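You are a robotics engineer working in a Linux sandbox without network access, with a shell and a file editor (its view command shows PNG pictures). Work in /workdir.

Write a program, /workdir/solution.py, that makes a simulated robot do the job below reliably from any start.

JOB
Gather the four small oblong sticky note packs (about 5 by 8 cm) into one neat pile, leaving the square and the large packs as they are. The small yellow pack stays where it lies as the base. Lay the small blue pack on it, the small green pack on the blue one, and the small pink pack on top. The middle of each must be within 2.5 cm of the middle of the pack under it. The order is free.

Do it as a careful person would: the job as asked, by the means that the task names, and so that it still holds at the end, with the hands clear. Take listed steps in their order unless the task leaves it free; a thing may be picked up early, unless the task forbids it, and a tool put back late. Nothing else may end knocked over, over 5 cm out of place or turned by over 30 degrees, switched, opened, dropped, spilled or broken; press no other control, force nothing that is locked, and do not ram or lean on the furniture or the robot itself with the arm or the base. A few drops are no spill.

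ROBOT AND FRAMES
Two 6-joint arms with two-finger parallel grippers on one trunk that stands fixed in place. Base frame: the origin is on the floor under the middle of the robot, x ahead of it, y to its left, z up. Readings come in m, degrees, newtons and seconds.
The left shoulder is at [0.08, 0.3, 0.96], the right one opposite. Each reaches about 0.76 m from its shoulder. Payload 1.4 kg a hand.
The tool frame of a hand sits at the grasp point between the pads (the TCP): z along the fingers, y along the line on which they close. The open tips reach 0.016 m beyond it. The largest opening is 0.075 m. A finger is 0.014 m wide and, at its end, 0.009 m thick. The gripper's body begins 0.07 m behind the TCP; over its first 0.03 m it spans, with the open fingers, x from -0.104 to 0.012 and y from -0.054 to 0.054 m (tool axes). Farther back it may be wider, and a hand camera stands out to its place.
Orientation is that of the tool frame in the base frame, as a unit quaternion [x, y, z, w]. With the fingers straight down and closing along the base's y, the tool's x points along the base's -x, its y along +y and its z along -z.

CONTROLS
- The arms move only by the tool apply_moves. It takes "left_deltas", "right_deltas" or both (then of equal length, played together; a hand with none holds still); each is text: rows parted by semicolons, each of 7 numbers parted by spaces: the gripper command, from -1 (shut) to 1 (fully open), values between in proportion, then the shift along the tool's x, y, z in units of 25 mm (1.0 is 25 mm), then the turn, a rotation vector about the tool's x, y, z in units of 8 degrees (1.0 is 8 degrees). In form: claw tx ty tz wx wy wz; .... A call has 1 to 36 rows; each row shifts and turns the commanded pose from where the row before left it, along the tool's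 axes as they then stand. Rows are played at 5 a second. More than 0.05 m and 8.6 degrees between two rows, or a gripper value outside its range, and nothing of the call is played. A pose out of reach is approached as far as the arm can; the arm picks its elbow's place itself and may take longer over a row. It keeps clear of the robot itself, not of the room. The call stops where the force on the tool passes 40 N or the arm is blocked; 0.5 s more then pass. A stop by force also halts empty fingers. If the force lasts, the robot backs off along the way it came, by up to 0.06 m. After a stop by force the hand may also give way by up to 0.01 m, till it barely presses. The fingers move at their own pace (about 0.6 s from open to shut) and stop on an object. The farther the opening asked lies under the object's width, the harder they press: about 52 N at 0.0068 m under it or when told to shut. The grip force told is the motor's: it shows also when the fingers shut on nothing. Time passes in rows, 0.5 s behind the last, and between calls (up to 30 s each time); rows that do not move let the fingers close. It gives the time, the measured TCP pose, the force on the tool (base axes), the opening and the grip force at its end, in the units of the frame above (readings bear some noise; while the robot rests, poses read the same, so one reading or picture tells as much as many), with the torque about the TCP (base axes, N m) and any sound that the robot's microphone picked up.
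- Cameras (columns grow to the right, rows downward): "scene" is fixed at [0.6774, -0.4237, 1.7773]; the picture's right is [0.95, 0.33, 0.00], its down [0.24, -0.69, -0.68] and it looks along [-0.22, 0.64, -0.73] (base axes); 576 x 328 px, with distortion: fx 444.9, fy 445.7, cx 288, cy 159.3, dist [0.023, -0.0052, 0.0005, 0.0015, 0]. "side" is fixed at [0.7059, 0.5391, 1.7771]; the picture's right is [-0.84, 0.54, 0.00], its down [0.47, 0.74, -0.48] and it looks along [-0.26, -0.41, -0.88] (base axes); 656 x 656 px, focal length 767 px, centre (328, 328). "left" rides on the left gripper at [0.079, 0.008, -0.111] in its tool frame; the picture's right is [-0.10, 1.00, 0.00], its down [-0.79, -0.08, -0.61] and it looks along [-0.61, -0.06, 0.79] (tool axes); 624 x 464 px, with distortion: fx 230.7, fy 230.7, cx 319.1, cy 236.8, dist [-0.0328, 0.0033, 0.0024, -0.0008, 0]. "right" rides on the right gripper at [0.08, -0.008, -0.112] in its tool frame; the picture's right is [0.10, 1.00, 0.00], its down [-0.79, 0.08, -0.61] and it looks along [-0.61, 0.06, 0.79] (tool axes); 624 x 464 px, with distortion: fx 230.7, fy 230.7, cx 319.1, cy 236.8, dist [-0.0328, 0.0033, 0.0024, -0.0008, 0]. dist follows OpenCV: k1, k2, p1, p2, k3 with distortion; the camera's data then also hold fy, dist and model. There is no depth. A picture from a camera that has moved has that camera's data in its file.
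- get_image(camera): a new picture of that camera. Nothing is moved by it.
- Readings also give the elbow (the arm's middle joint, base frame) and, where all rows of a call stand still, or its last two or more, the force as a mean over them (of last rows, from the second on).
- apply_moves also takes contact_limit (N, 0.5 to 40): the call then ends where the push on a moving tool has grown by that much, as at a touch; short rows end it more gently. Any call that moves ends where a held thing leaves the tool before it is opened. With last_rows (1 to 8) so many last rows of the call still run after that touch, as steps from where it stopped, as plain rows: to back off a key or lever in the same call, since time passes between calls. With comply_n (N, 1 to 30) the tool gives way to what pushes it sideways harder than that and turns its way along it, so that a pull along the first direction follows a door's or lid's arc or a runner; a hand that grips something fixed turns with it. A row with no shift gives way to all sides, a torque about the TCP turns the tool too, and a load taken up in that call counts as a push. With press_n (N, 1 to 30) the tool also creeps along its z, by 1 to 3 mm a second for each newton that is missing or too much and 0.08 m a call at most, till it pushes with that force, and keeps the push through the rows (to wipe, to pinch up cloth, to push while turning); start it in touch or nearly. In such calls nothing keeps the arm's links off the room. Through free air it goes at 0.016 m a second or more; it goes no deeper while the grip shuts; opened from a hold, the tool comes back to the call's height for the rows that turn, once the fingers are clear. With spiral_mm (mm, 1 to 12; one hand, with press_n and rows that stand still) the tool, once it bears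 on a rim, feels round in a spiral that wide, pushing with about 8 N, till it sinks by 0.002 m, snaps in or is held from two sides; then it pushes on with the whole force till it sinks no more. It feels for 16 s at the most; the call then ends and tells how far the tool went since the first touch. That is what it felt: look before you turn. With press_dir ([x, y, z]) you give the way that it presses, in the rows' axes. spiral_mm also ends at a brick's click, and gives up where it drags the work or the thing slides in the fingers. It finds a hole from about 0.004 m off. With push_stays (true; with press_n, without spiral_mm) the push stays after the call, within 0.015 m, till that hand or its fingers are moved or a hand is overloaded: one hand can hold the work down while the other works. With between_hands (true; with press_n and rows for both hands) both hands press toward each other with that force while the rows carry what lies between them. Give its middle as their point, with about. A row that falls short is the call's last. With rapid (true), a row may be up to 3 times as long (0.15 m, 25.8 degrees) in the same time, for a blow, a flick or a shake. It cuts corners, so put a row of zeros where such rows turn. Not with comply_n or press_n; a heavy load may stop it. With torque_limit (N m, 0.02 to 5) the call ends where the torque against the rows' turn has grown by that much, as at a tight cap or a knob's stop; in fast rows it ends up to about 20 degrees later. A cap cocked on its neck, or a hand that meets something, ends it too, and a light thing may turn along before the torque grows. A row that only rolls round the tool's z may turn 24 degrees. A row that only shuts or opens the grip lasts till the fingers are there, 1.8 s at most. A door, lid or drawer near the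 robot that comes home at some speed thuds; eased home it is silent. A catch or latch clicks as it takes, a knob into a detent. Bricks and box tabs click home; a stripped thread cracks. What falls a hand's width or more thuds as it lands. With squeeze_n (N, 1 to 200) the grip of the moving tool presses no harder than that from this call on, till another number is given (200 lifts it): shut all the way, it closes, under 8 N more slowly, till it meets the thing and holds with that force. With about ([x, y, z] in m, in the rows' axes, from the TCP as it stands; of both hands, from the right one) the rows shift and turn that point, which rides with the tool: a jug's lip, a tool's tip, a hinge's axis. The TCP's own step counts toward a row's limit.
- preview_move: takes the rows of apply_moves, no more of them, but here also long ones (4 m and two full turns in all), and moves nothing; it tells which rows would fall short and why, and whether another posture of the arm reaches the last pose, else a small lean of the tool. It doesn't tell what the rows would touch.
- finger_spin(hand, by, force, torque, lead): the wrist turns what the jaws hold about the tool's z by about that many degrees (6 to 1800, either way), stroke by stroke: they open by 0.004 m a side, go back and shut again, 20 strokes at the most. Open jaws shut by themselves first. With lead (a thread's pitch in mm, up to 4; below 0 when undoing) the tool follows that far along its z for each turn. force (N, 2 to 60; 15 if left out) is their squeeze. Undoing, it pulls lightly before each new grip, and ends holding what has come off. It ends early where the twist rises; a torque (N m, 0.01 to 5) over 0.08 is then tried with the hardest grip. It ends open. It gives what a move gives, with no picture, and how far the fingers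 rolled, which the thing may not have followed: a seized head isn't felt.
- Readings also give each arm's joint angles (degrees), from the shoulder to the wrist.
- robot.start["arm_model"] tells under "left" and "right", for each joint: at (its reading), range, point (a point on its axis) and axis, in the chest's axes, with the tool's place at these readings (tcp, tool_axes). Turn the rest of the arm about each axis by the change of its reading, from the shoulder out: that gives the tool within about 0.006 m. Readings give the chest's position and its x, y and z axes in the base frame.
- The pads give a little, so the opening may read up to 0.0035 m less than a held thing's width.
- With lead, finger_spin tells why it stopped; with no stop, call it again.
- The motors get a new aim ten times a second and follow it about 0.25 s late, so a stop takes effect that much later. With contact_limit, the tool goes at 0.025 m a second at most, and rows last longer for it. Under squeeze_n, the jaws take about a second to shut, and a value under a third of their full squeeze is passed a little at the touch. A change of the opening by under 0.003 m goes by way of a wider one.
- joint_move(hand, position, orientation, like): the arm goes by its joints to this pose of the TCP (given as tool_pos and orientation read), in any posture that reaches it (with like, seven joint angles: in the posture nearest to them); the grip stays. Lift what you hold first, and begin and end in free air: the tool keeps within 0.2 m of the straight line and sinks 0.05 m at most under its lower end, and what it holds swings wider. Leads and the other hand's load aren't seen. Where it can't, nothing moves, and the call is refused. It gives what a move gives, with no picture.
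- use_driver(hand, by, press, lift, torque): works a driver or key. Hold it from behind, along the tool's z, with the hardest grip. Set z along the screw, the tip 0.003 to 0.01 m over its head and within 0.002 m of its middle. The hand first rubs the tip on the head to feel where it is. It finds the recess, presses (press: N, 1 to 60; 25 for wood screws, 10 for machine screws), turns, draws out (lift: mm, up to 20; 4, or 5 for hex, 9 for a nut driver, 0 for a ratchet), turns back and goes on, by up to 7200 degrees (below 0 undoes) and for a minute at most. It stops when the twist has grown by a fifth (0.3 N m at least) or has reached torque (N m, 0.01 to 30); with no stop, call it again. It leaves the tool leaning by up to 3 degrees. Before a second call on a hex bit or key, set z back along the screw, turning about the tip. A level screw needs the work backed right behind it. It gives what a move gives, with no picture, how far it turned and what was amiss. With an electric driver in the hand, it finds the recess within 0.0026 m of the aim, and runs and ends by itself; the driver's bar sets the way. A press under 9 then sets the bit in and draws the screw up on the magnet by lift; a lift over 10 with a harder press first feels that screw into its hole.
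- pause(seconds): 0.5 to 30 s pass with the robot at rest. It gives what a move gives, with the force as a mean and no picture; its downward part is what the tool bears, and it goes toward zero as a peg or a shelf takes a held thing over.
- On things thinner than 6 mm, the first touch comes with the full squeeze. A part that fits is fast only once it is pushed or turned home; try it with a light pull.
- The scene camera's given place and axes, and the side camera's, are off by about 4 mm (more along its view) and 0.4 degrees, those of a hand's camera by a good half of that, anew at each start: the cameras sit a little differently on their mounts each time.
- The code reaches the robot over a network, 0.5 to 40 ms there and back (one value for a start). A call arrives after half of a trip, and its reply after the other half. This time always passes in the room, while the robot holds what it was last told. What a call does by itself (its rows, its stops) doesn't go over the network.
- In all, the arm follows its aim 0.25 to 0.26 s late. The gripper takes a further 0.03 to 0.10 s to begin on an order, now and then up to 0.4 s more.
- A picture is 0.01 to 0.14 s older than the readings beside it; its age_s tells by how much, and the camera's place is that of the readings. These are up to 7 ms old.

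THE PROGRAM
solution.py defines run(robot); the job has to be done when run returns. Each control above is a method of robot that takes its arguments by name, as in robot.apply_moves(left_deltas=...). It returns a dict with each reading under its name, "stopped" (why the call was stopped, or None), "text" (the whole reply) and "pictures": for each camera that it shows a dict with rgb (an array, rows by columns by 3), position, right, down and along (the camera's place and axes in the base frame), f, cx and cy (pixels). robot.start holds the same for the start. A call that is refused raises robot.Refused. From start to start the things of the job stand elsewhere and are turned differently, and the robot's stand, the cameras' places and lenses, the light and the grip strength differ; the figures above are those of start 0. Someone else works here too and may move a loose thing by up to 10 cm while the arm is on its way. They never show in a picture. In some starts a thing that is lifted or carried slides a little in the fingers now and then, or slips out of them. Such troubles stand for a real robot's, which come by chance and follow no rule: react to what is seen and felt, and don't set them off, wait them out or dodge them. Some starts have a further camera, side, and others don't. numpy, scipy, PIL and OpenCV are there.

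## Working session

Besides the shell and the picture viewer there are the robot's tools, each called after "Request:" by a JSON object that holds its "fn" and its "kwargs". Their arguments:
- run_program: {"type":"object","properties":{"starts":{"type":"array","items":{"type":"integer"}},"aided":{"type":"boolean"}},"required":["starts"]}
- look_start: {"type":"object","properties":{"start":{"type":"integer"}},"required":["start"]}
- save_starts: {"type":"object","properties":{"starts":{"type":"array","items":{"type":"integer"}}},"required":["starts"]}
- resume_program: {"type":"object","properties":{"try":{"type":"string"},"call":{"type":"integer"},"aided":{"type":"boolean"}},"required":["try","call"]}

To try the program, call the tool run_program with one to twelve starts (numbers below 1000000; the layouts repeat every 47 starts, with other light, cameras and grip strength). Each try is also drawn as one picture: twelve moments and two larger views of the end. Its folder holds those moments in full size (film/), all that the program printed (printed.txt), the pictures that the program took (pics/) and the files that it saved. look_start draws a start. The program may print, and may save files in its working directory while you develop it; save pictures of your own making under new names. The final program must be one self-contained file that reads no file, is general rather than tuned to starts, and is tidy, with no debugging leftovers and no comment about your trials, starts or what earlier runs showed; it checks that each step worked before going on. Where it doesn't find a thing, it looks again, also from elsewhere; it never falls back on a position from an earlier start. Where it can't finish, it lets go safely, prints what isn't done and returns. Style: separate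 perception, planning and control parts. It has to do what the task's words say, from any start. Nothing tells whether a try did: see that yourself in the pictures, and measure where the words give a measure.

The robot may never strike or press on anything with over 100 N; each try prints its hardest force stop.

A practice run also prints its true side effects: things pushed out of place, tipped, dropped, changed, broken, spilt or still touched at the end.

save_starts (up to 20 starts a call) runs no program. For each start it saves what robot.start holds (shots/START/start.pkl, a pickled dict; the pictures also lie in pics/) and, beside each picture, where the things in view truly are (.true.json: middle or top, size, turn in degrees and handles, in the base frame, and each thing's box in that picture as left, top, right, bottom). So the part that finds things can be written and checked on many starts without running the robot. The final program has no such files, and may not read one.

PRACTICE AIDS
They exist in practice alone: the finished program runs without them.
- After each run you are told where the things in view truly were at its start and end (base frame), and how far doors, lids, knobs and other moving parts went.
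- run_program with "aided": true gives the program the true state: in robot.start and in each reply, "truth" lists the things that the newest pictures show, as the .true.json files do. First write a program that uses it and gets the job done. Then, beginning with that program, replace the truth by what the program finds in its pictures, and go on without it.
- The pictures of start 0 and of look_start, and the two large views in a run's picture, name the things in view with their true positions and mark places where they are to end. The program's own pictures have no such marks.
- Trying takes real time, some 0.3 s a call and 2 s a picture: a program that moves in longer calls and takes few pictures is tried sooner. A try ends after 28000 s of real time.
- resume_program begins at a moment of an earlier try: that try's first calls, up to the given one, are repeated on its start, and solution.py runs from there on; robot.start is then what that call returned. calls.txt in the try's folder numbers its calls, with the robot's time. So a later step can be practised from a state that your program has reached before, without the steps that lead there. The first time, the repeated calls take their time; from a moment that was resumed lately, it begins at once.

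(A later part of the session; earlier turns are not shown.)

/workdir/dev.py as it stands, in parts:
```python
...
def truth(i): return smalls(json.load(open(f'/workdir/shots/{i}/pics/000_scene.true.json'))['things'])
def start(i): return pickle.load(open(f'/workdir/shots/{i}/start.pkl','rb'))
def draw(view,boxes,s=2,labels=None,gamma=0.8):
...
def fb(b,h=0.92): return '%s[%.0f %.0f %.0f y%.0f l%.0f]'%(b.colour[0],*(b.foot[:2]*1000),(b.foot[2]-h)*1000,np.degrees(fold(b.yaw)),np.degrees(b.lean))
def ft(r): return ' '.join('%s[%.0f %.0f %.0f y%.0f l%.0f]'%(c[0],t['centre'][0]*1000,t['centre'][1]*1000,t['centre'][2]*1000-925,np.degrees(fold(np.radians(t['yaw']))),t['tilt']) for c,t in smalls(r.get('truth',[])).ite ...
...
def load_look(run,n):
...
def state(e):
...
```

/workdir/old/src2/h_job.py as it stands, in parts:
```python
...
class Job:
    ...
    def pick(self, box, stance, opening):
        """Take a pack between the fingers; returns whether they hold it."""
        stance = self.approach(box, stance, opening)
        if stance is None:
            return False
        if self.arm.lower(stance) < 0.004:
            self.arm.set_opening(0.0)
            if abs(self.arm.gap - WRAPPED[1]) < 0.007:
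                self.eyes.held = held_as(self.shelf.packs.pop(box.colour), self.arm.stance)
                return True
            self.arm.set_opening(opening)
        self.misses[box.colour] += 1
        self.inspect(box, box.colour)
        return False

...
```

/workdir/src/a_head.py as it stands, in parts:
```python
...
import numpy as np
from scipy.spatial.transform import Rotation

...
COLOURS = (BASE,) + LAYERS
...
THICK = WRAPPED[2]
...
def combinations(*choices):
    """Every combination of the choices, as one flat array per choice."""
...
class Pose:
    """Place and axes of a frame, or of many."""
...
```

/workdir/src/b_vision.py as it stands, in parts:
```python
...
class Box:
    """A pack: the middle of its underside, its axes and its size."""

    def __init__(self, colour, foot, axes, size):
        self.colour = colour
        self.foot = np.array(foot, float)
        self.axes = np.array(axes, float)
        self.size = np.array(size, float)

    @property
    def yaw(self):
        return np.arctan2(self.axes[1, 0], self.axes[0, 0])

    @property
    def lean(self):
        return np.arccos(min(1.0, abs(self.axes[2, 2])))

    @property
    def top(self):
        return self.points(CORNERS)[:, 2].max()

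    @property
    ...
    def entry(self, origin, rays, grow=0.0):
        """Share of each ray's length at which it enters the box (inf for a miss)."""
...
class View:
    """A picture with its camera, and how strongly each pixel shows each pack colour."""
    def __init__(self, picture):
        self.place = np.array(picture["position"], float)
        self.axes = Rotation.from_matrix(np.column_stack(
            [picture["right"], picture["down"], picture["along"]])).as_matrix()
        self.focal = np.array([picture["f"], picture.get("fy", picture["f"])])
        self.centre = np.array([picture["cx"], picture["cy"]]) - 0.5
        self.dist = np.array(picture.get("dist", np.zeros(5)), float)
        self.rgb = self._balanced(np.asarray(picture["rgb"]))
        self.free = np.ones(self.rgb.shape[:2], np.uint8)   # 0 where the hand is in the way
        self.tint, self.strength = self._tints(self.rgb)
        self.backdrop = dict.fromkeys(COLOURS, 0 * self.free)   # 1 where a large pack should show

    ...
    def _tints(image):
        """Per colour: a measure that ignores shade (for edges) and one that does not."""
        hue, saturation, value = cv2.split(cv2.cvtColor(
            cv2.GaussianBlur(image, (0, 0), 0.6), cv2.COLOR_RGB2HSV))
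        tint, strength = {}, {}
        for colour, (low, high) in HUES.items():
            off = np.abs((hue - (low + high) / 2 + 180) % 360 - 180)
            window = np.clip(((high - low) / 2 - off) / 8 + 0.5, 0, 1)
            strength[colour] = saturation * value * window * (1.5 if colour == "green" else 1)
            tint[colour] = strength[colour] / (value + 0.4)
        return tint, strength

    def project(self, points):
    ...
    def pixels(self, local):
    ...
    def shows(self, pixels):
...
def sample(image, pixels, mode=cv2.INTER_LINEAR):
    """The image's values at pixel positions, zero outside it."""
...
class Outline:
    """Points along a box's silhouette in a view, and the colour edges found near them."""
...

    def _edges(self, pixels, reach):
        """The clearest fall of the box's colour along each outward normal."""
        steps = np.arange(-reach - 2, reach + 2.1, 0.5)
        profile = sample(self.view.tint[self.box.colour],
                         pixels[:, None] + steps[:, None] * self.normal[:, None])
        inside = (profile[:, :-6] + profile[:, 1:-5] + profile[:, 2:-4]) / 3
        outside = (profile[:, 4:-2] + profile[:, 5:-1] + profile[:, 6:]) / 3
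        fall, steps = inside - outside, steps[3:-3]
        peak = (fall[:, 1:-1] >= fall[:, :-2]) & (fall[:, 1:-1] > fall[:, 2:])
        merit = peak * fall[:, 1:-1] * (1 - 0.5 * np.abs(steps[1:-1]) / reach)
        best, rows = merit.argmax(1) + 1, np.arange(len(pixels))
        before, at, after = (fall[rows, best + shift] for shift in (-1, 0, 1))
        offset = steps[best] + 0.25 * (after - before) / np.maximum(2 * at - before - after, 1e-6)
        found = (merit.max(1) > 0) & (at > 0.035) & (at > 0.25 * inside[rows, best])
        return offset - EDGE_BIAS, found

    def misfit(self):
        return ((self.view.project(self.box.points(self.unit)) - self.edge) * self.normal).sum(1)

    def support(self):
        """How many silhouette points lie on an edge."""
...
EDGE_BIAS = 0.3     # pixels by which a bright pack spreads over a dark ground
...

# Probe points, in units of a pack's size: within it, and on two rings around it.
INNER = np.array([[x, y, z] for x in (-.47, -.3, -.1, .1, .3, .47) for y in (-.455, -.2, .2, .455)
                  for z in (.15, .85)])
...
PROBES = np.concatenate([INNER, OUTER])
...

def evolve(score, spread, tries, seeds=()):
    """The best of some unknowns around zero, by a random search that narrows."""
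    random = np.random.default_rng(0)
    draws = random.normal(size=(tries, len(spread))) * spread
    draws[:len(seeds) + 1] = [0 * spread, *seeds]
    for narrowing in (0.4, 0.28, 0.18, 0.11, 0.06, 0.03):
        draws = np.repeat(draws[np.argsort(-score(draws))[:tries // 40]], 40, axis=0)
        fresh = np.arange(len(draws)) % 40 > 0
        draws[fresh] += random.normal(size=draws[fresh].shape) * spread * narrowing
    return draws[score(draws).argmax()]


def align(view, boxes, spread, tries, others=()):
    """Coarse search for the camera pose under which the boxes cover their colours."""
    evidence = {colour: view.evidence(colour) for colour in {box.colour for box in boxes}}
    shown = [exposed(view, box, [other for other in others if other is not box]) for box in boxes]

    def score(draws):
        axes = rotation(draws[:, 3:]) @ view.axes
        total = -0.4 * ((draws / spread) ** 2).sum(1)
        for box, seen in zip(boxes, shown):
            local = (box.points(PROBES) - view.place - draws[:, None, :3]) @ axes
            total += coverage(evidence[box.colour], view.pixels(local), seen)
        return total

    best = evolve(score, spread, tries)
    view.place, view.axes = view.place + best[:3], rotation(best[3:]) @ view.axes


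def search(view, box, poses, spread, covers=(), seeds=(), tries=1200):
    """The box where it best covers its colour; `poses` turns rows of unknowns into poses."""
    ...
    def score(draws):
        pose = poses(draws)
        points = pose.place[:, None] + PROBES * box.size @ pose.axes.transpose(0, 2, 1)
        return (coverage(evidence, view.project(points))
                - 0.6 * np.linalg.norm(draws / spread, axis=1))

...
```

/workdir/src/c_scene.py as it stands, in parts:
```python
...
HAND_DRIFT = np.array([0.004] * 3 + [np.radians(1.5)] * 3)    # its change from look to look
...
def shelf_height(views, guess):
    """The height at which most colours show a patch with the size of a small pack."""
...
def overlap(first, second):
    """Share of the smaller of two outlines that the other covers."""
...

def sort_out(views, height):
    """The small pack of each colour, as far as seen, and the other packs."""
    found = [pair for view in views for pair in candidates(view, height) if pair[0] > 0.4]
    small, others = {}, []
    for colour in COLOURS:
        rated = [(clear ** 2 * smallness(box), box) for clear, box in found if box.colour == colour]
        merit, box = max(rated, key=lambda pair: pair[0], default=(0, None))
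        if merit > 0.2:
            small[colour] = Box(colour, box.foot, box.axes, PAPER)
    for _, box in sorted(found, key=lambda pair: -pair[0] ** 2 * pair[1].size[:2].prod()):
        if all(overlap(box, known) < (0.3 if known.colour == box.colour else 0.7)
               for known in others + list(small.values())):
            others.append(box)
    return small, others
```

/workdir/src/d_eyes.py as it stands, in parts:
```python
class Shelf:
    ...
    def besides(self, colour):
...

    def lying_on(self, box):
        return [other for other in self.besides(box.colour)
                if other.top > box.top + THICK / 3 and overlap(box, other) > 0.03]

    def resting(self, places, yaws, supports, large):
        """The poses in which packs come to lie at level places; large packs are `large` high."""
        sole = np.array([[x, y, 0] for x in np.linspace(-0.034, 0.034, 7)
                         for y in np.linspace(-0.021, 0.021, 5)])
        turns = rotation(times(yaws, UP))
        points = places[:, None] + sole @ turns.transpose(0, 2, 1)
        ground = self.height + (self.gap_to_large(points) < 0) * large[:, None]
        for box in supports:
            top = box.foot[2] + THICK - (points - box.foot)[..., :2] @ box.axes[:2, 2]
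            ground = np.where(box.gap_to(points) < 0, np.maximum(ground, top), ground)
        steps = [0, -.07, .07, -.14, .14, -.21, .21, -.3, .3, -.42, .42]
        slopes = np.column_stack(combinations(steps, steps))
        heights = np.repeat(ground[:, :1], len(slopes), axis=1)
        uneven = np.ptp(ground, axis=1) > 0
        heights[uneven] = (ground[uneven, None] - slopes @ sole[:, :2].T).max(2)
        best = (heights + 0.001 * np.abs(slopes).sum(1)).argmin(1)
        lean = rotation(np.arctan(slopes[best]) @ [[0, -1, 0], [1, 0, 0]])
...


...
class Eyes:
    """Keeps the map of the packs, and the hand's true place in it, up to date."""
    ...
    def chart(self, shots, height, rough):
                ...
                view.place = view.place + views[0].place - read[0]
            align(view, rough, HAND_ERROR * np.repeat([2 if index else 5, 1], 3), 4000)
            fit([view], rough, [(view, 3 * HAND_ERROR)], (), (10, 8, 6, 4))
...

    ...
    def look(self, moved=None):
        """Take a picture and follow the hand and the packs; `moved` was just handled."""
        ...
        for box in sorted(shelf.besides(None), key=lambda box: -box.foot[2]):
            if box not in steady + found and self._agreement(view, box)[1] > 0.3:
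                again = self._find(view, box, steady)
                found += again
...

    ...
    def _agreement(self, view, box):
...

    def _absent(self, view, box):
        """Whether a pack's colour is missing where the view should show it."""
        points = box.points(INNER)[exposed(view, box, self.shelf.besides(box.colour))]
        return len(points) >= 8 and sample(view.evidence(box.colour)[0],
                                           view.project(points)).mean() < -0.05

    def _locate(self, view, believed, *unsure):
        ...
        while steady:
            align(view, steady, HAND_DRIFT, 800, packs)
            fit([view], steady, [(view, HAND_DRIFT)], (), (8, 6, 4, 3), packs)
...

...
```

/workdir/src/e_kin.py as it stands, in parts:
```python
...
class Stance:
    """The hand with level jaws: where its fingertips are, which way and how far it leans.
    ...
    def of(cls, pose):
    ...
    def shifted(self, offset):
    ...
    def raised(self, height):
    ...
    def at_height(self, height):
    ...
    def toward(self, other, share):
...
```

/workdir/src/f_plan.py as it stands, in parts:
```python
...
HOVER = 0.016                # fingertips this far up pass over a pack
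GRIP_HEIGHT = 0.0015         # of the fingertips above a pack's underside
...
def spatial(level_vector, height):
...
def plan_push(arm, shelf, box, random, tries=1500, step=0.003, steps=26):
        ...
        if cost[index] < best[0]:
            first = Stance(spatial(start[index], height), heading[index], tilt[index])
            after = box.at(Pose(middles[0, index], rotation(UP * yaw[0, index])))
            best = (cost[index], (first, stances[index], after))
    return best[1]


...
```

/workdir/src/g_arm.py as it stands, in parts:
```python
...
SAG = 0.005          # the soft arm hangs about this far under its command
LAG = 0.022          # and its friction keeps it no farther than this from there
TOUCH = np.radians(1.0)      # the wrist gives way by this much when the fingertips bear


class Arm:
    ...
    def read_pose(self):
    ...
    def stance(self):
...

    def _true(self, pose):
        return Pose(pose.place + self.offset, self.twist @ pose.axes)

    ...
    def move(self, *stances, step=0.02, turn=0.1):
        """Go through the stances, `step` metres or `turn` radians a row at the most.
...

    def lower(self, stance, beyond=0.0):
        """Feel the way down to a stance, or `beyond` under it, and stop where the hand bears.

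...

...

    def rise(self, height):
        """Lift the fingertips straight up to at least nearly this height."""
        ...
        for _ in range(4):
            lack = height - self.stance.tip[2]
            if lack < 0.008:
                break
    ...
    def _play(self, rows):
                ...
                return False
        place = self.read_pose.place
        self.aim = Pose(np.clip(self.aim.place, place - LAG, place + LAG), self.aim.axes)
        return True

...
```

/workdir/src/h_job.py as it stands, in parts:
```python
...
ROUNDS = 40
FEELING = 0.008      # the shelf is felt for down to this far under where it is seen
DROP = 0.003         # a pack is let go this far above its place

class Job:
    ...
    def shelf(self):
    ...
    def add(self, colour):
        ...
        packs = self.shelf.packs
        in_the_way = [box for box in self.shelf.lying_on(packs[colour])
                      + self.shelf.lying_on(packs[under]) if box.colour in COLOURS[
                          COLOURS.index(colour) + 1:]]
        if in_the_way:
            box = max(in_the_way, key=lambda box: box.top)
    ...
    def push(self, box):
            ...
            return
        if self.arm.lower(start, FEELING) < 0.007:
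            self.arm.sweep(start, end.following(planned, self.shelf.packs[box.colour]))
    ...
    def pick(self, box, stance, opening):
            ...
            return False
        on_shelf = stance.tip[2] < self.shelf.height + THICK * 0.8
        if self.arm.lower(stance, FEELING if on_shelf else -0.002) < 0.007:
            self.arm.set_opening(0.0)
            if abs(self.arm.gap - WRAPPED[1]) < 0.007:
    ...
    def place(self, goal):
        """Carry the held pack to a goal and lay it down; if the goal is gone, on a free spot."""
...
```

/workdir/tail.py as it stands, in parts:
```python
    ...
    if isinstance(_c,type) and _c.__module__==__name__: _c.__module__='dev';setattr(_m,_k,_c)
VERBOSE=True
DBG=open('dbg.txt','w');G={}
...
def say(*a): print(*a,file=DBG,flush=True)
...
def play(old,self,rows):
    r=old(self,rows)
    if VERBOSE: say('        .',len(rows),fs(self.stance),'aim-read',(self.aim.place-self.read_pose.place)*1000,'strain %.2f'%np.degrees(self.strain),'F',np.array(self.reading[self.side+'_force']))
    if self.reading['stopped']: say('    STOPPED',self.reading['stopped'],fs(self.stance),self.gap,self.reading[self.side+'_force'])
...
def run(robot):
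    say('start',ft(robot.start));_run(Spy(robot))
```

```bash
cd /workdir && grep -v '^        \.' runs/013_start0/dbg.txt | cut -c1-200 | sed -n '14,44p'; python rl.py 013_start1 11 013_start0:8 9 10 -b
```

```text
       true b[647 374 41 y52 l2] y[642 382 0 y-82 l0] g[546 113 0 y-79 l0] p[544 385 0 y-90 l0]
     lower (646 382 18.5 h52 t48) at (643 381 17.0 h52 t47) gap 52.2 sl 13 t64
     set_opening 0.0750 at (642 380 15.4 h52 t47) gap 75.0 sl 14 t65
== inspect b[644 382 10 y52 l0] blue
    look 4 blue at (598 377 63.1 h9 t36) off [-0.7  1.7  2.9] [-1.  -1.2  0.7] y[647 383 0 y-83 l0]? g[546 113 0 y-80 l0]? p[550 387 0 y-90 l0] b[642 381 10 y53 l0]   3.4s
       true b[637 377 10 y52 l0] y[642 382 0 y-82 l0] g[546 113 0 y-79 l0] p[544 385 0 y-90 l0]
   plan_grasp -> ((546 113 1.5 h-78 t48) 0.0750) 0.1s
== pick g[546 113 0 y-80 l0] (546 113 1.5 h-78 t48) 0.0750
    look 5 at (546 121 46.4 h-78 t47) off [-1.6  6.2  2.5] [-0.4  0.  -0.1] y[647 383 0 y-83 l0]? g[546 113 0 y-80 l0] p[550 387 0 y-90 l0]? b[642 381 10 y53 l0]?   1.9s
       true b[637 377 10 y52 l0] y[642 382 0 y-82 l0] g[546 113 0 y-79 l0] p[544 385 0 y-90 l0]
    look 6 at (546 118 18.9 h-77 t47) off [-1.   8.5  1.7] [ 0.1 -0.2  0.3] y[647 383 0 y-83 l0]? g[546 113 0 y-80 l0] p[550 387 0 y-90 l0]? b[642 381 10 y53 l0]?   1.5s
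       true b[637 377 10 y52 l0] y[642 382 0 y-82 l0] g[546 113 0 y-79 l0] p[544 385 0 y-90 l0]
     lower (546 113 1.5 h-78 t48) 0.0080 at (547 112 -1.9 h-78 t50) gap 75.2 sl 51 t84
     set_opening 0.0000 at (547 111 -2.1 h-78 t50) gap 52.7 sl 52 t85
== place .
    look 7 at (648 369 49.0 h51 t50) off [ 0.2 -2.7  3.8] [-0.7 -1.9  0.1] y[647 383 0 y-83 l0]? p[550 387 0 y90 l0] b[641 380 10 y53 l0]  held g[650 371 48 y51 l1] 3.6s
       true b[637 377 10 y52 l0] y[642 382 0 y-82 l0] g[645 367 47 y50 l2] p[544 385 0 y-90 l0]
    look 8 at (643 379 33.7 h50 t48) off [ 2.2 -1.8  1.3] [-0.8 -0.5  0.1] y[647 383 0 y-83 l0]? p[551 388 0 y-90 l0] b[641 380 10 y53 l0]  held g[647 384 32 y49 l4] 2.9s
       true b[637 377 10 y52 l0] y[642 382 0 y-82 l0] g[638 377 33 y49 l3] p[544 385 0 y-90 l0]
     lower (640 377 24.9 h50 t50) at (638 377 24.8 h50 t49) gap 52.7 sl 21 t98
     set_opening 0.0750 at (639 377 25.1 h50 t49) gap 74.4 sl 21 t99
== inspect g[643 382 20 y49 l0] green
    look 9 green at (602 377 80.0 h9 t34) off [5.2 1.9 1. ] [-1.2  1.2  0.8] y[647 384 0 y-83 l0] p[551 387 0 y-90 l0] b[640 379 10 y53 l0]? LOST ['green']  2.3s
       true b[637 377 10 y52 l0] y[642 382 0 y-82 l0] g[633 377 20 y49 l0] p[544 385 0 y-90 l0]
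== seek
    look 10 at (479 364 116.9 h9 t30) off [ 6.2  3.5 -0.9] [-1.3 -0.3  0.5] y[647 385 0 y-84 l0] p[551 387 0 y-90 l0] g[638 383 20 y50 l0] LOST ['blue']  3.9s
       true b[637 377 10 y52 l0] y[642 382 0 y-82 l0] g[633 377 20 y49 l0] p[544 385 0 y-90 l0]
    look 11 at (472 438 118.9 h9 t30) off [ 5.   0.7 -2.5] [-0.9 -1.   0.6] y[647 384 0 y-83 l0] p[551 387 0 y-90 l0] g[638 384 20 y49 l0] LOST ['blue']  2.4s
       true b[637 377 10 y52 l0] y[642 382 0 y-82 l0] g[633 377 20 y49 l0] p[544 385 0 y-90 l0]
    look 12 at (494 293 128.4 h9 t29) off [2.4 1.  1.5] [-0.8 -0.4  0.8] y[648 385 0 y-84 l0] p[551 387 0 y-90 l0] g[638 384 20 y49 l0] LOST ['blue']  3.2s
       true b[637 377 10 y52 l0] y[642 382 0 y-82 l0] g[633 377 20 y49 l0] p[544 385 0 y-90 l0]
013_start1 11 tip [623. 334.  45.] y[686 337 0 y72 l0] p[596 335 0 y-90 l0] b[683 340 10 y37 l0] g[688 339 20 y32 l0]? 0.0s
    true b[685 340 10 y36 l0] y[690 336 0 y72 l0] g[689 340 20 y32 l0] p[594 335 0 y-90 l0]
013_start0 8 tip [641. 378.  36.] y[647 383 0 y-83 l0]? p[550 387 0 y90 l0] b[641 380 10 y53 l0] held g[644 380 35 y50 l2] 0.0s
    true b[637 377 10 y52 l0] y[642 382 0 y-82 l0] g[638 377 33 y49 l3] p[544 385 0 y-90 l0]
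013_start0 9 tip [599. 374.  80.] y[647 383 0 y-83 l0]? p[551 388 0 y-90 l0] b[641 380 10 y53 l0] g[643 382 20 y49 l0]? 0.0s
    true b[637 377 10 y52 l0] y[642 382 0 y-82 l0] g[633 377 20 y49 l0] p[544 385 0 y-90 l0]
013_start0 10 tip [477. 362. 119.] y[647 384 0 y-83 l0] p[551 387 0 y-90 l0] b[640 379 10 y53 l0]? LOST ['green'] 0.0s
    true b[637 377 10 y52 l0] y[642 382 0 y-82 l0] g[633 377 20 y49 l0] p[544 385 0 y-90 l0]
```

View /workdir/m.png

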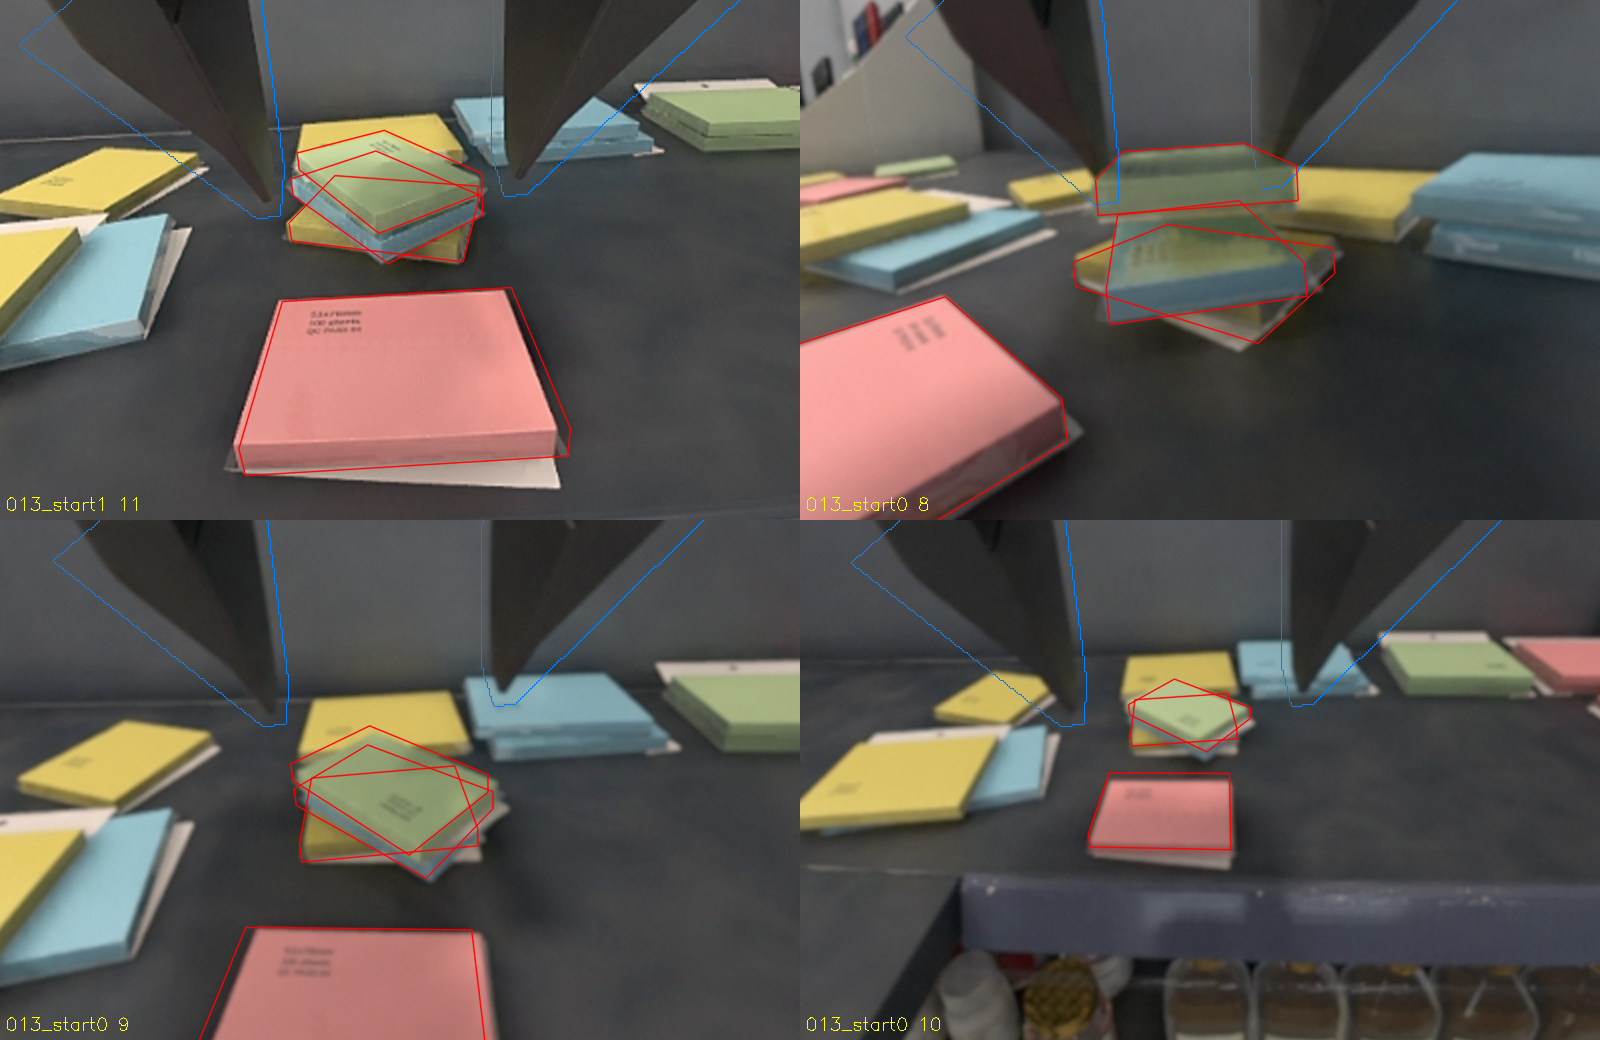

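```bash
cd /workdir && cat > fd.py <<'E'
# fd.py RUN:n ... shows each _find attempt
import dev
from dev import *
ims=[];old=dev.search;oa=Eyes._agreement
def srch(view,box,*a,**k):
    b=old(view,box,*a,**k);print('   search',fb(box),'->',fb(b));return b
dev.search=srch
def ag(self,view,box):
    r=oa(self,view,box)
    if sys._getframe(1).f_code.co_name=='_find':
        print('   fit',fb(box),'share %.2f visible %.2f'%r)
        o=Outline(view,box,self.shelf.besides(box.colour),4);c=view.project(box.foot);S=4
        im=draw(view,[box],S)
        for p,m in zip(o.edge,o.misfit()): cv2.circle(im,tuple(np.int32((p+.5)*S)),2,(0,255,255) if abs(m)<1.5 else (255,0,255),-1)
        t=cv2.resize(np.clip(view.tint[box.colour]*1000,0,255).astype(np.uint8),None,fx=S,fy=S);
        cut=lambda i:cv2.getRectSubPix(i,(400,300),tuple(map(float,c*S)))[::-1,::-1]
        ims.append(np.hstack([cut(im),cv2.cvtColor(np.ascontiguousarray(cut(t)),cv2.COLOR_GRAY2BGR)]))
    return r
Eyes._agreement=ag
for a in sys.argv[1:]:
    run,n=a.split(':');e,a,pic=load_look(run,int(n));e.look(*a);print(run,n,state(e));print('    true',ft(pic))
while len(ims)%2: ims.append(ims[0]*0)
if ims: cv2.imwrite('m.png',np.vstack([np.hstack(ims[k:k+2]) for k in range(0,len(ims),2)]))
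E
python fd.py 013_start1:11 013_start0:9 013_start0:10
```

```text
   search g[688 339 20 y32 l0] -> g[682 338 20 y32 l0]
   fit g[685 338 20 y33 l0] share 0.58 visible 1.00
013_start1 11 tip [622. 332.  46.] y[684 337 0 y73 l0] p[595 334 0 y-90 l0] b[685 340 10 y36 l0] LOST ['green']
    true b[685 340 10 y36 l0] y[690 336 0 y72 l0] g[689 340 20 y32 l0] p[594 335 0 y-90 l0]
   search g[643 382 23 y49 l0] -> g[636 383 23 y51 l0]
   fit g[639 384 23 y50 l0] share 0.48 visible 1.00
013_start0 9 tip [602. 377.  80.] y[647 384 0 y-83 l0] p[551 387 0 y-90 l0] b[640 379 10 y53 l0]? LOST ['green']
    true b[637 377 10 y52 l0] y[642 382 0 y-82 l0] g[633 377 20 y49 l0] p[544 385 0 y-90 l0]
   search g[643 382 23 y49 l0] -> g[633 382 23 y53 l0]
   fit g[638 383 23 y50 l0] share 0.61 visible 1.00
   search b[640 379 13 y53 l0] -> b[739 313 13 y-0 l0]
   fit b[739 312 13 y-0 l0] share 1.00 visible 0.04
013_start0 10 tip [479. 364. 117.] y[647 385 0 y-84 l0] p[551 387 0 y-90 l0] g[638 383 20 y50 l0] LOST ['blue']
    true b[637 377 10 y52 l0] y[642 382 0 y-82 l0] g[633 377 20 y49 l0] p[544 385 0 y-90 l0]
```

View /workdir/m.png

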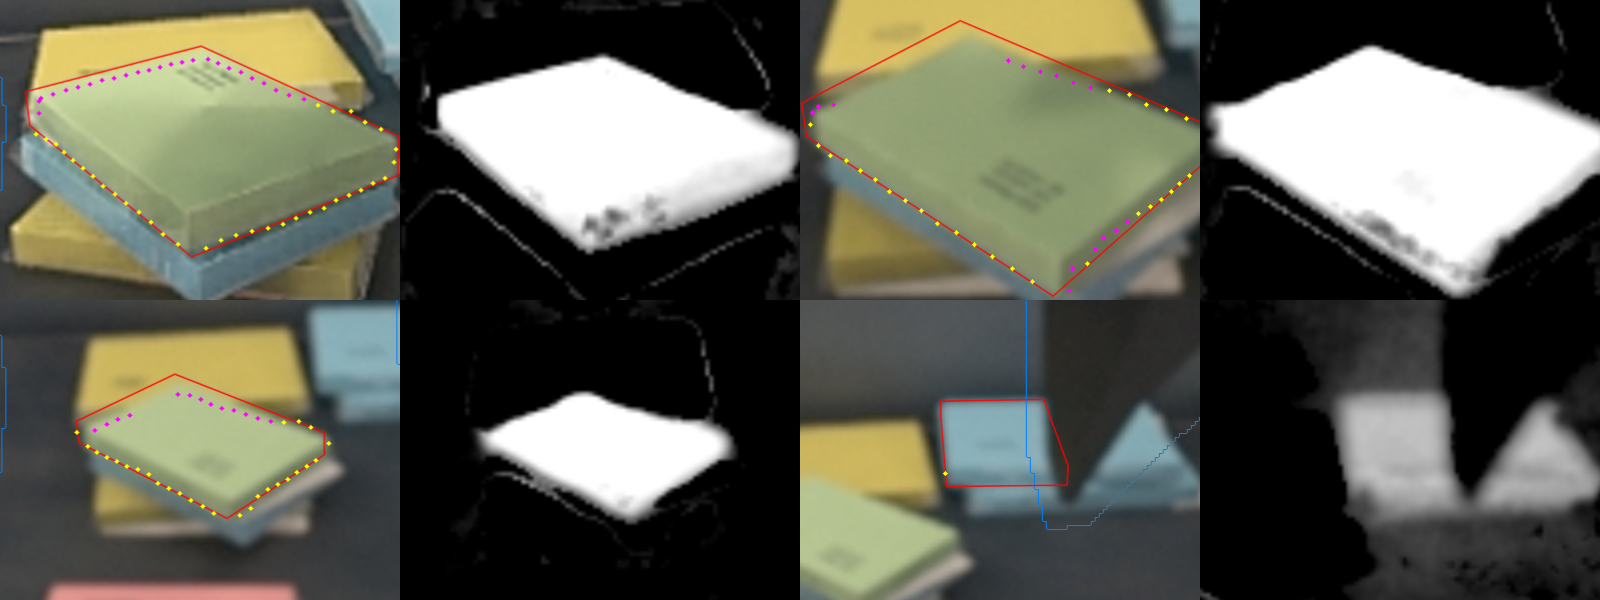

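```bash
cd /workdir && cat > fx.py <<'E'
# fixed cameras on all saved starts: height and small packs against the truth
from dev import *
from multiprocessing import Pool
def one(a):
    i,cams=a;s=start(i);T=truth(i);V=[View(s['pictures'][c]) for c in cams if c in s['pictures']]
    h=shelf_height(V,0.96)
    if h is None: return i,cams,None,0,9
    P,L=sort_out(V,h)
    bad=sum(np.hypot(*(b.foot[:2]-T[c]['centre'][:2]))>0.035 for c,b in P.items() if c in T)
    return i,cams,h,len(P),bad
with Pool(2) as p:
  for cams in (('scene',),('scene','side')):
    R=p.map(one,[(i,cams) for i in range(50)]);H=np.array([r[2] or 0 for r in R])-0.92
    print(cams,'height err mm: mean %.1f sd %.1f max %.1f'%(H.mean()*1e3,H.std()*1e3,abs(H).max()*1e3),'found',np.bincount([r[3] for r in R]),'bad',[(r[0],int(r[4])) for r in R if r[4]])
E
export OMP_NUM_THREADS=1 OPENBLAS_NUM_THREADS=1; time python fx.py
python - <<'E'
s=open('src/b_vision.py').read()
a=s.index('    def _edges(self');b=s.index('    def misfit(self')
s=s[:a]+'''    def _edges(self, pixels, reach):
        """Along each outward normal: the clearest change of chroma at which the colour ends."""
        steps = np.arange(-reach - 4.5, reach + 4.6, 0.5)
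        line = pixels[:, None] + steps[:, None] * self.normal[:, None]
        tint = sliding_window_view(sample(self.view.tint[self.box.colour], line), 17, axis=1)
        chroma = sliding_window_view(sample(self.view.chroma[0], line)
                                     + 1j * sample(self.view.chroma[1], line), 17, axis=1)
        change = np.abs(chroma[..., 5:8].mean(2) - chroma[..., 9:12].mean(2))
        inside = tint[..., :7].max(2)
        ending = (inside > 0.06) * (1 - tint[..., 11:14].mean(2) / (inside + 1e-6))
        steps = steps[8:-8]
        peak = (change[:, 1:-1] >= change[:, :-2]) & (change[:, 1:-1] > change[:, 2:])
        merit = peak * (change * ending * (ending > 0.3) * (change > 0.03)
                        * (1 - 0.5 * np.abs(steps) / reach))[:, 1:-1]
        best, rows = merit.argmax(1) + 1, np.arange(len(pixels))
        before, at, after = (change[rows, best + shift] for shift in (-1, 0, 1))
        offset = steps[best] + 0.25 * (after - before) / np.maximum(2 * at - before - after, 1e-6)
        return offset - EDGE_BIAS, merit.max(1) > 0

'''+s[b:]
s=s.replace("self.tint, self.strength = self._tints(self.rgb)","self.tint, self.strength, self.chroma = self._tints(self.rgb)")
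s=s.replace('''        """Per colour: a measure that ignores shade (for edges) and one that does not."""
        hue, saturation, value = cv2.split(cv2.cvtColor(
            cv2.GaussianBlur(image, (0, 0), 0.6), cv2.COLOR_RGB2HSV))
''','''        """Per colour, a measure that discounts shade and one that does not; and the chroma."""
        image = cv2.GaussianBlur(image, (0, 0), 0.6)
        red, green, blue = cv2.split(image)
        hue, saturation, value = cv2.split(cv2.cvtColor(image, cv2.COLOR_RGB2HSV))
        chroma = np.array([red - (green + blue) / 2, 0.87 * (green - blue)]) / (value + 0.4)
''')
s=s.replace("        return tint, strength\n","        return tint, strength, chroma\n")
open('src/b_vision.py','w').write(s)
s=open('src/a_head.py').read()
s=s.replace("from scipy.spatial","from numpy.lib.stride_tricks import sliding_window_view\nfrom scipy.spatial")
open('src/a_head.py','w').write(s)
E
time python fx.py; python fd.py 013_start1:11 013_start0:9 013_start0:10
```

```text
('scene',) height err mm: mean 19.9 sd 17.5 max 60.0 found [ 0  0  0  2 48] bad [(5, 4), (9, 4), (10, 4), (21, 1), (22, 4), (26, 4), (28, 3), (30, 2), (41, 1), (43, 4)]
('scene', 'side') height err mm: mean 6.2 sd 7.3 max 24.0 found [ 0  0  0  0 50] bad []
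('scene',) height err mm: mean 18.3 sd 17.8 max 64.0 found [ 0  0  0  2 48] bad [(5, 4), (9, 4), (21, 1), (22, 4), (26, 2), (28, 3), (41, 3), (43, 4)]
('scene', 'side') height err mm: mean 5.8 sd 8.1 max 32.0 found [ 0  0  0  0 50] bad []
   search g[688 339 20 y32 l0] -> g[683 338 20 y32 l0]
   fit g[685 338 20 y33 l0] share 0.97 visible 1.00
013_start1 11 tip [620. 332.  46.] y[686 337 0 y72 l0] p[595 334 0 y-90 l0] b[684 340 10 y37 l0] g[686 338 20 y32 l0]
    true b[685 340 10 y36 l0] y[690 336 0 y72 l0] g[689 340 20 y32 l0] p[594 335 0 y-90 l0]
   search g[643 382 23 y49 l0] -> g[638 383 23 y51 l0]
   fit g[639 382 23 y50 l0] share 0.76 visible 1.00
013_start0 9 tip [598. 378.  82.] y[647 383 0 y-83 l0]? p[551 388 0 y-89 l0] b[641 380 10 y53 l0] g[639 383 20 y50 l0]
    true b[637 377 10 y52 l0] y[642 382 0 y-82 l0] g[633 377 20 y49 l0] p[544 385 0 y-90 l0]
   search g[643 382 23 y49 l0] -> g[633 382 23 y52 l0]
   fit g[634 383 23 y56 l0] share 0.69 visible 1.00
   search b[640 379 13 y53 l0] -> b[736 313 13 y-1 l0]
   fit b[736 315 13 y-1 l0] share 1.00 visible 0.04
013_start0 10 tip [478. 364. 117.] y[648 385 0 y-84 l0] p[550 387 0 y-90 l0] b[640 379 10 y53 l0]? g[634 382 20 y56 l0]
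    true b[637 377 10 y52 l0] y[642 382 0 y-82 l0] g[633 377 20 y49 l0] p[544 385 0 y-90 l0]
real	1m58.240s
user	3m34.696s
sys	0m2.366s

real	2m18.920s
user	4m15.817s
sys	0m2.620s
```

View /workdir/m.png

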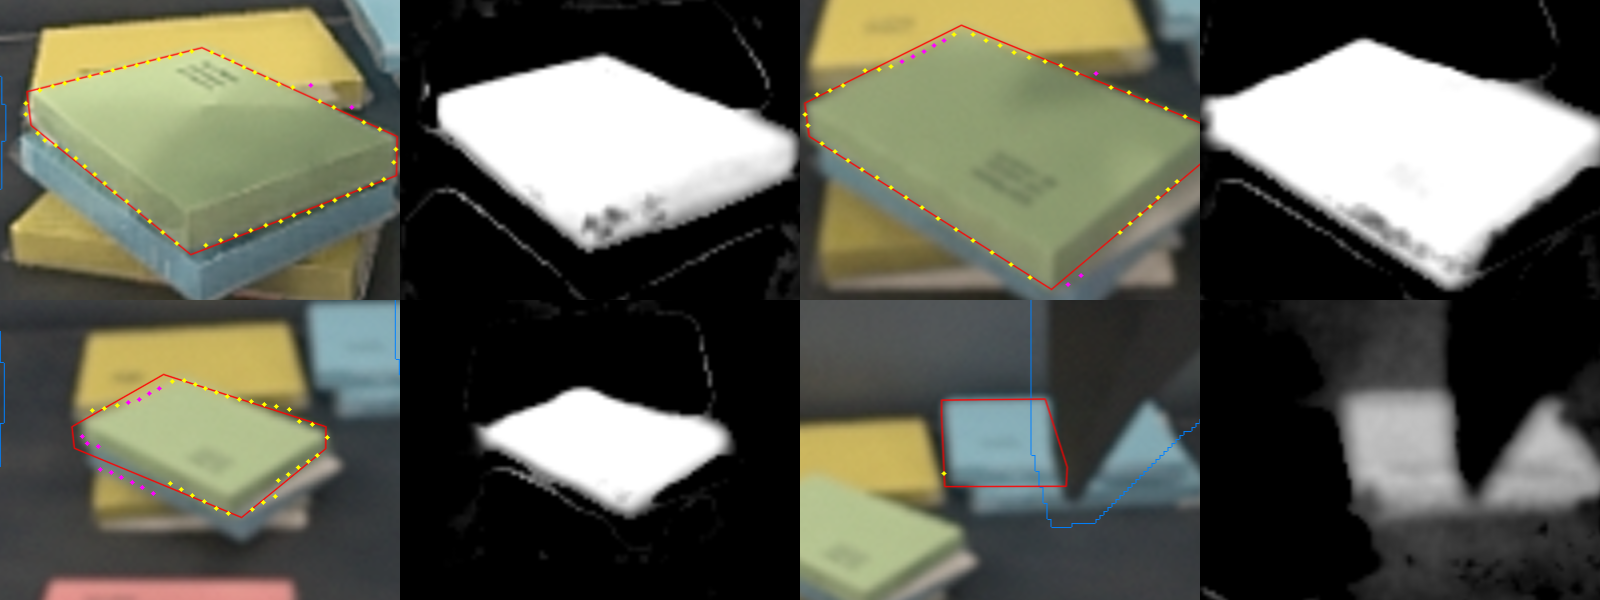

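```bash
cd /workdir && python - <<'E'
s=open('src/g_arm.py').read()
s=s.replace('''LAG = 0.022          # and its friction keeps it no farther than this from there
TOUCH = np.radians(1.0)      # the wrist gives way by this much when the fingertips bear
''','''FRICTION = 0.014     # and stays no higher than this over that place unless it bears on something
''')
a=s.index('    @property\n    def strain');b=s.index('    def _true(self')
s=s[:a]+'''    @property
    def bearing_on(self):
        return self.read_pose.place[2] - self.aim.place[2] > FRICTION

'''+s[b:]
a=s.index('    def lower(self');b=s.index('    def rise(self')
s=s[:a]+'''    def lower(self, stance):
        """Ease down to a stance; returns by how much the fingertips stay above it."""
        command = stance.raised(0.011)
        going = self.move(stance.raised(HOVER), command, step=0.008)
        for _ in range(12):
            error = stance.tip - self.stance.tip
            if not going or self.bearing_on or error[2] > -0.001:
                break
            command = command.shifted([*error[:2] / 2, max(error[2] - 0.001, -0.005)])
            going = self.move(command)
        return self.stance.tip[2] - stance.tip[2]

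    def sweep(self, start, end):
        """Go level from one stance to another, with the fingertips kept at its height."""
        height = Stance.of(self._true(self.aim)).tip[2]
        length = np.linalg.norm(end.tip - start.tip)
        for gone in [*np.arange(0.005, length - 0.003, 0.012), length]:
            if not self.move(start.toward(end, gone / length).at_height(height), step=0.005):
                break
            height += 0.003 if self.bearing_on else start.tip[2] - self.stance.tip[2]

'''+s[b:]
s=s.replace('''        place = self.read_pose.place
        self.aim = Pose(np.clip(self.aim.place, place - LAG, place + LAG), self.aim.axes)
''','')
s=s.replace("""            lack = height - self.stance.tip[2]
            if lack < 0.008:""","""            if self.stance.tip[2] > height - 0.008:""")
open('src/g_arm.py','w').write(s)

s=open('src/h_job.py').read()
s=s.replace("if self.arm.lower(start, FEELING) < 0.007:","if self.arm.lower(start) < 0.004:")
s=s.replace("""        on_shelf = stance.tip[2] < self.shelf.height + THICK * 0.8
        if self.arm.lower(stance, FEELING if on_shelf else -0.002) < 0.007:
""","""        if self.arm.lower(stance) < 0.004:
""")
s=s.replace("FEELING = 0.008      # the shelf is felt for down to this far under where it is seen\n","")
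open('src/h_job.py','w').write(s)

s=open('src/f_plan.py').read()
s=s.replace("""            first = Stance(spatial(start[index], height), heading[index], tilt[index])
""","""            first = Stance(spatial(start[index], height), heading[index], tilt[index])
""").replace("(first, stances[index], after))","(first.raised(GRIP_HEIGHT), stances[index], after))")
open('src/f_plan.py','w').write(s)

s=open('src/b_vision.py').read()
a=s.index('# Probe points');b=s.index('def evolve(')
s=s[:a]+'''class Probes:
    """Points within a box and on rings around it, in units of its size."""

    def __init__(self, along, across, layers, rings):
        self.inner = np.column_stack(combinations(along, across, layers))
        ring = [point for end, side in rings for point in [
            *zip(*combinations(0.8 * np.array(along[::2]), [-side, side])),
            *zip(*combinations([-end, end], 0.8 * np.array(across[::2])))]]
        self.points = np.concatenate([self.inner] + [np.insert(ring, 2, z, 1) for z in (0, 1)])

    def coverage(self, evidence, pixels, exposed=True):
        """For many pictures of the points: how well a colour fills the box and ends with it."""
        within, beside = map(sample, evidence, np.split(pixels, [len(self.inner)], axis=1))
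        return (within * exposed).sum(1) + beside.reshape(len(pixels), 2, -1).max(1).sum(1)

    def exposed(self, view, box, others):
        """Which of the inner points a view shows."""
        points = box.points(self.inner)
        seen = view.shows(view.project(points))
        for other in others:
            if other is not box:
                seen &= other.entry(view.place, points - view.place, 0.001) > 1
        return seen


FINE = Probes([-.47, -.32, -.16, 0, .16, .32, .47], [-.455, -.25, 0, .25, .455], [.15, .85],
              [(.533, .55), (.62, .68)])
COARSE = Probes([-.38, 0, .38], [-.33, .33], [.7], [(.64, .7)])


'''+s[b:]
s=s.replace("def align(view, boxes, spread, tries, others=()):","def align(view, boxes, spread, probes, tries, others=()):")
s=s.replace("shown = [exposed(view, box, [other for other in others if other is not box]) for box in boxes]","shown = [probes.exposed(view, box, others) for box in boxes]")
s=s.replace("local = (box.points(PROBES) -","local = (box.points(probes.points) -").replace("total += coverage(","total += probes.coverage(")
s=s.replace("total = -0.4 * ((draws / spread) ** 2).sum(1)","total = -0.004 * len(probes.points) * ((draws / spread) ** 2).sum(1)")
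s=s.replace("+ PROBES * box.size","+ FINE.points * box.size").replace("return (coverage(evidence, view","return (FINE.coverage(evidence, view").replace("- 0.6 * np.linalg.norm(draws / spread","- 0.8 * np.linalg.norm(draws / spread")
s=s.replace("""        ring = [point for end, side in rings for point in [
            *zip(*combinations(0.8 * np.array(along[::2]), [-side, side])),
            *zip(*combinations([-end, end], 0.8 * np.array(across[::2])))]]
""","""        ring = [point for end, side in rings
                for point in [(0.8 * x, y) for x in along[::2] for y in (-side, side)]
                + [(x, 0.8 * y) for x in (-end, end) for y in across[::2]]]
""").replace("COARSE = Probes([-.38, 0, .38], [-.33, .33], [.7]","COARSE = Probes([-.38, 0, .38], [-.33, 0, .33], [.7]")
open('src/b_vision.py','w').write(s)

s=open('src/d_eyes.py').read()
s=s.replace("np.repeat([2 if index else 5, 1], 3), 4000)","np.repeat([2 if index else 5, 1], 3), COARSE, 2400)")
s=s.replace("align(view, steady, HAND_DRIFT, 800, packs)","align(view, steady, HAND_DRIFT, FINE, 800, packs)")
s=s.replace("box.points(INNER)[exposed(view, box, self.shelf.besides(box.colour))]","box.points(FINE.inner)[FINE.exposed(view, box, self.shelf.besides(None))]")
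s=s.replace("len(points) >= 8 and","len(points) >= 12 and")
s=s.replace("""            if box not in steady + found and self._agreement(view, box)[1] > 0.3:
                again""","""            if box not in steady + found and self._doubtful(view, box):
                again""")
s=s.replace('''    def _absent(self''','''    def _doubtful(self, view, box):
        """Whether enough of a pack is in view, with nothing on it, to judge it by its edges."""
        return self._agreement(view, box)[1] > 0.3 and not lying_on(
            box, self.shelf.besides(None) + list(self.lost.values()))

    def _absent(self''')
a=s.index('    def lying_on(self');b=s.index('    def resting(self')
s=s[:a]+s[b:]
open('src/d_eyes.py','w').write(s)
s=open('src/c_scene.py').read()
s=s.replace('''def sort_out(''','''def lying_on(box, others):
    return [other for other in others
            if other.foot[2] > box.foot[2] + THICK / 3 and overlap(box, other) > 0.03]


def sort_out(''')
open('src/c_scene.py','w').write(s)
s=open('src/h_job.py').read()
a=s.index('        in_the_way = [');b=s.index('        if in_the_way:')
s=s[:a]+'''        later = [packs[name] for name in COLOURS[COLOURS.index(colour) + 1:]]
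        in_the_way = lying_on(packs[colour], later) + lying_on(packs[under], later)
'''+s[b:]
open('src/h_job.py','w').write(s)
s=open('tail.py').read()
s=s.replace("'strain %.2f'%np.degrees(self.strain),","")
s=s.replace("say('start',ft(robot.start));","say('start',ft(robot.start),list(robot.start['pictures']))\n    if NOSIDE: robot.start['pictures'].pop('side',None)\n    ").replace("VERBOSE=True","VERBOSE=True;NOSIDE=True")
open('tail.py','w').write(s)
E
cat > sm.py <<'E'
# summary of runs with a prefix: sm.py 014
import sys,glob,re,collections
for d in sorted(glob.glob(f'/workdir/runs/{sys.argv[1]}_*'),key=lambda d:int(d.split('start')[1])):
    L=open(d+'/dbg.txt').read().split('\n');seq=''
    for l in L:
        m=re.match(r'== (\w+) ?(\w?)',l)
        if m: seq+=' '+{'survey':'S','seek':'SEEK','inspect':'i','push':'PUSH','pick':'k','place':'pl','leave':'L'}.get(m[1],m[1])+(m[2] if m[1] in('pick','push') else '')
        if 'STOPPED' in l: seq+=' SLIP' if 'left the tool' in l else ' STOP'
        if 'LOST' in l: seq+='?'
    lag=[float(re.search(r'aim-read \[(.*?)\]',l)[1].split()[2]) for l in L if 'aim-read' in l]
    print(d.split('/')[-1],'side' if 'side' in L[0] else 'NOSIDE','lag %.0f..%.0f'%(min(lag,default=0),max(lag,default=0)),seq)
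E
python rl.py 010_start0 3 7 8 010_start1:14 013_start0:9 10; ./build.sh
```

```text
010_start0 3 tip [648. 383.  58.] y[648 385 0 y-82 l0] g[548 111 0 y-79 l0] p[548 387 0 y90 l0] held b[649 382 57 y-35 l3] 0.6s
    true b[647 379 57 y-35 l2] y[642 382 0 y-82 l0] g[546 113 0 y-79 l0] p[544 385 0 y-90 l0]
010_start0 7 tip [577. 433.  73.] g[548 111 0 y-80 l0]? p[547 389 0 y89 l0] b[594 444 5 y17 l7] LOST ['yellow'] 1.3s
    true b[591 441 7 y18 l10] y[642 382 0 y-82 l0] g[546 113 0 y-79 l0] p[544 385 0 y-90 l0]
010_start0 8 tip [569. 435.  35.] g[548 111 0 y-80 l0]? p[547 389 0 y90 l0] y[647 387 0 y-83 l0] b[590 450 5 y18 l8] 1.2s
    true b[591 441 7 y18 l10] y[642 382 0 y-82 l0] g[546 113 0 y-79 l0] p[544 385 0 y-90 l0]
010_start1 14 tip [622. 328.  60.] y[684 337 0 y73 l0] p[597 333 0 y-89 l0] b[676 331 10 y31 l0] g[667 324 20 y24 l0] 1.5s
    true b[676 331 10 y31 l0] y[688 336 0 y72 l0] g[669 327 20 y23 l0] p[594 335 0 y-90 l0]
013_start0 9 tip [598. 378.  82.] y[647 383 0 y-83 l0]? p[551 388 0 y-89 l0] b[641 380 10 y52 l0] g[639 383 20 y50 l0] 1.8s
    true b[637 377 10 y52 l0] y[642 382 0 y-82 l0] g[633 377 20 y49 l0] p[544 385 0 y-90 l0]
013_start0 10 tip [478. 364. 117.] y[648 385 0 y-84 l0] p[550 387 0 y-90 l0] b[640 379 10 y53 l0]? g[634 383 20 y56 l0] 1.7s
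    true b[637 377 10 y52 l0] y[642 382 0 y-82 l0] g[633 377 20 y49 l0] p[544 385 0 y-90 l0]
```

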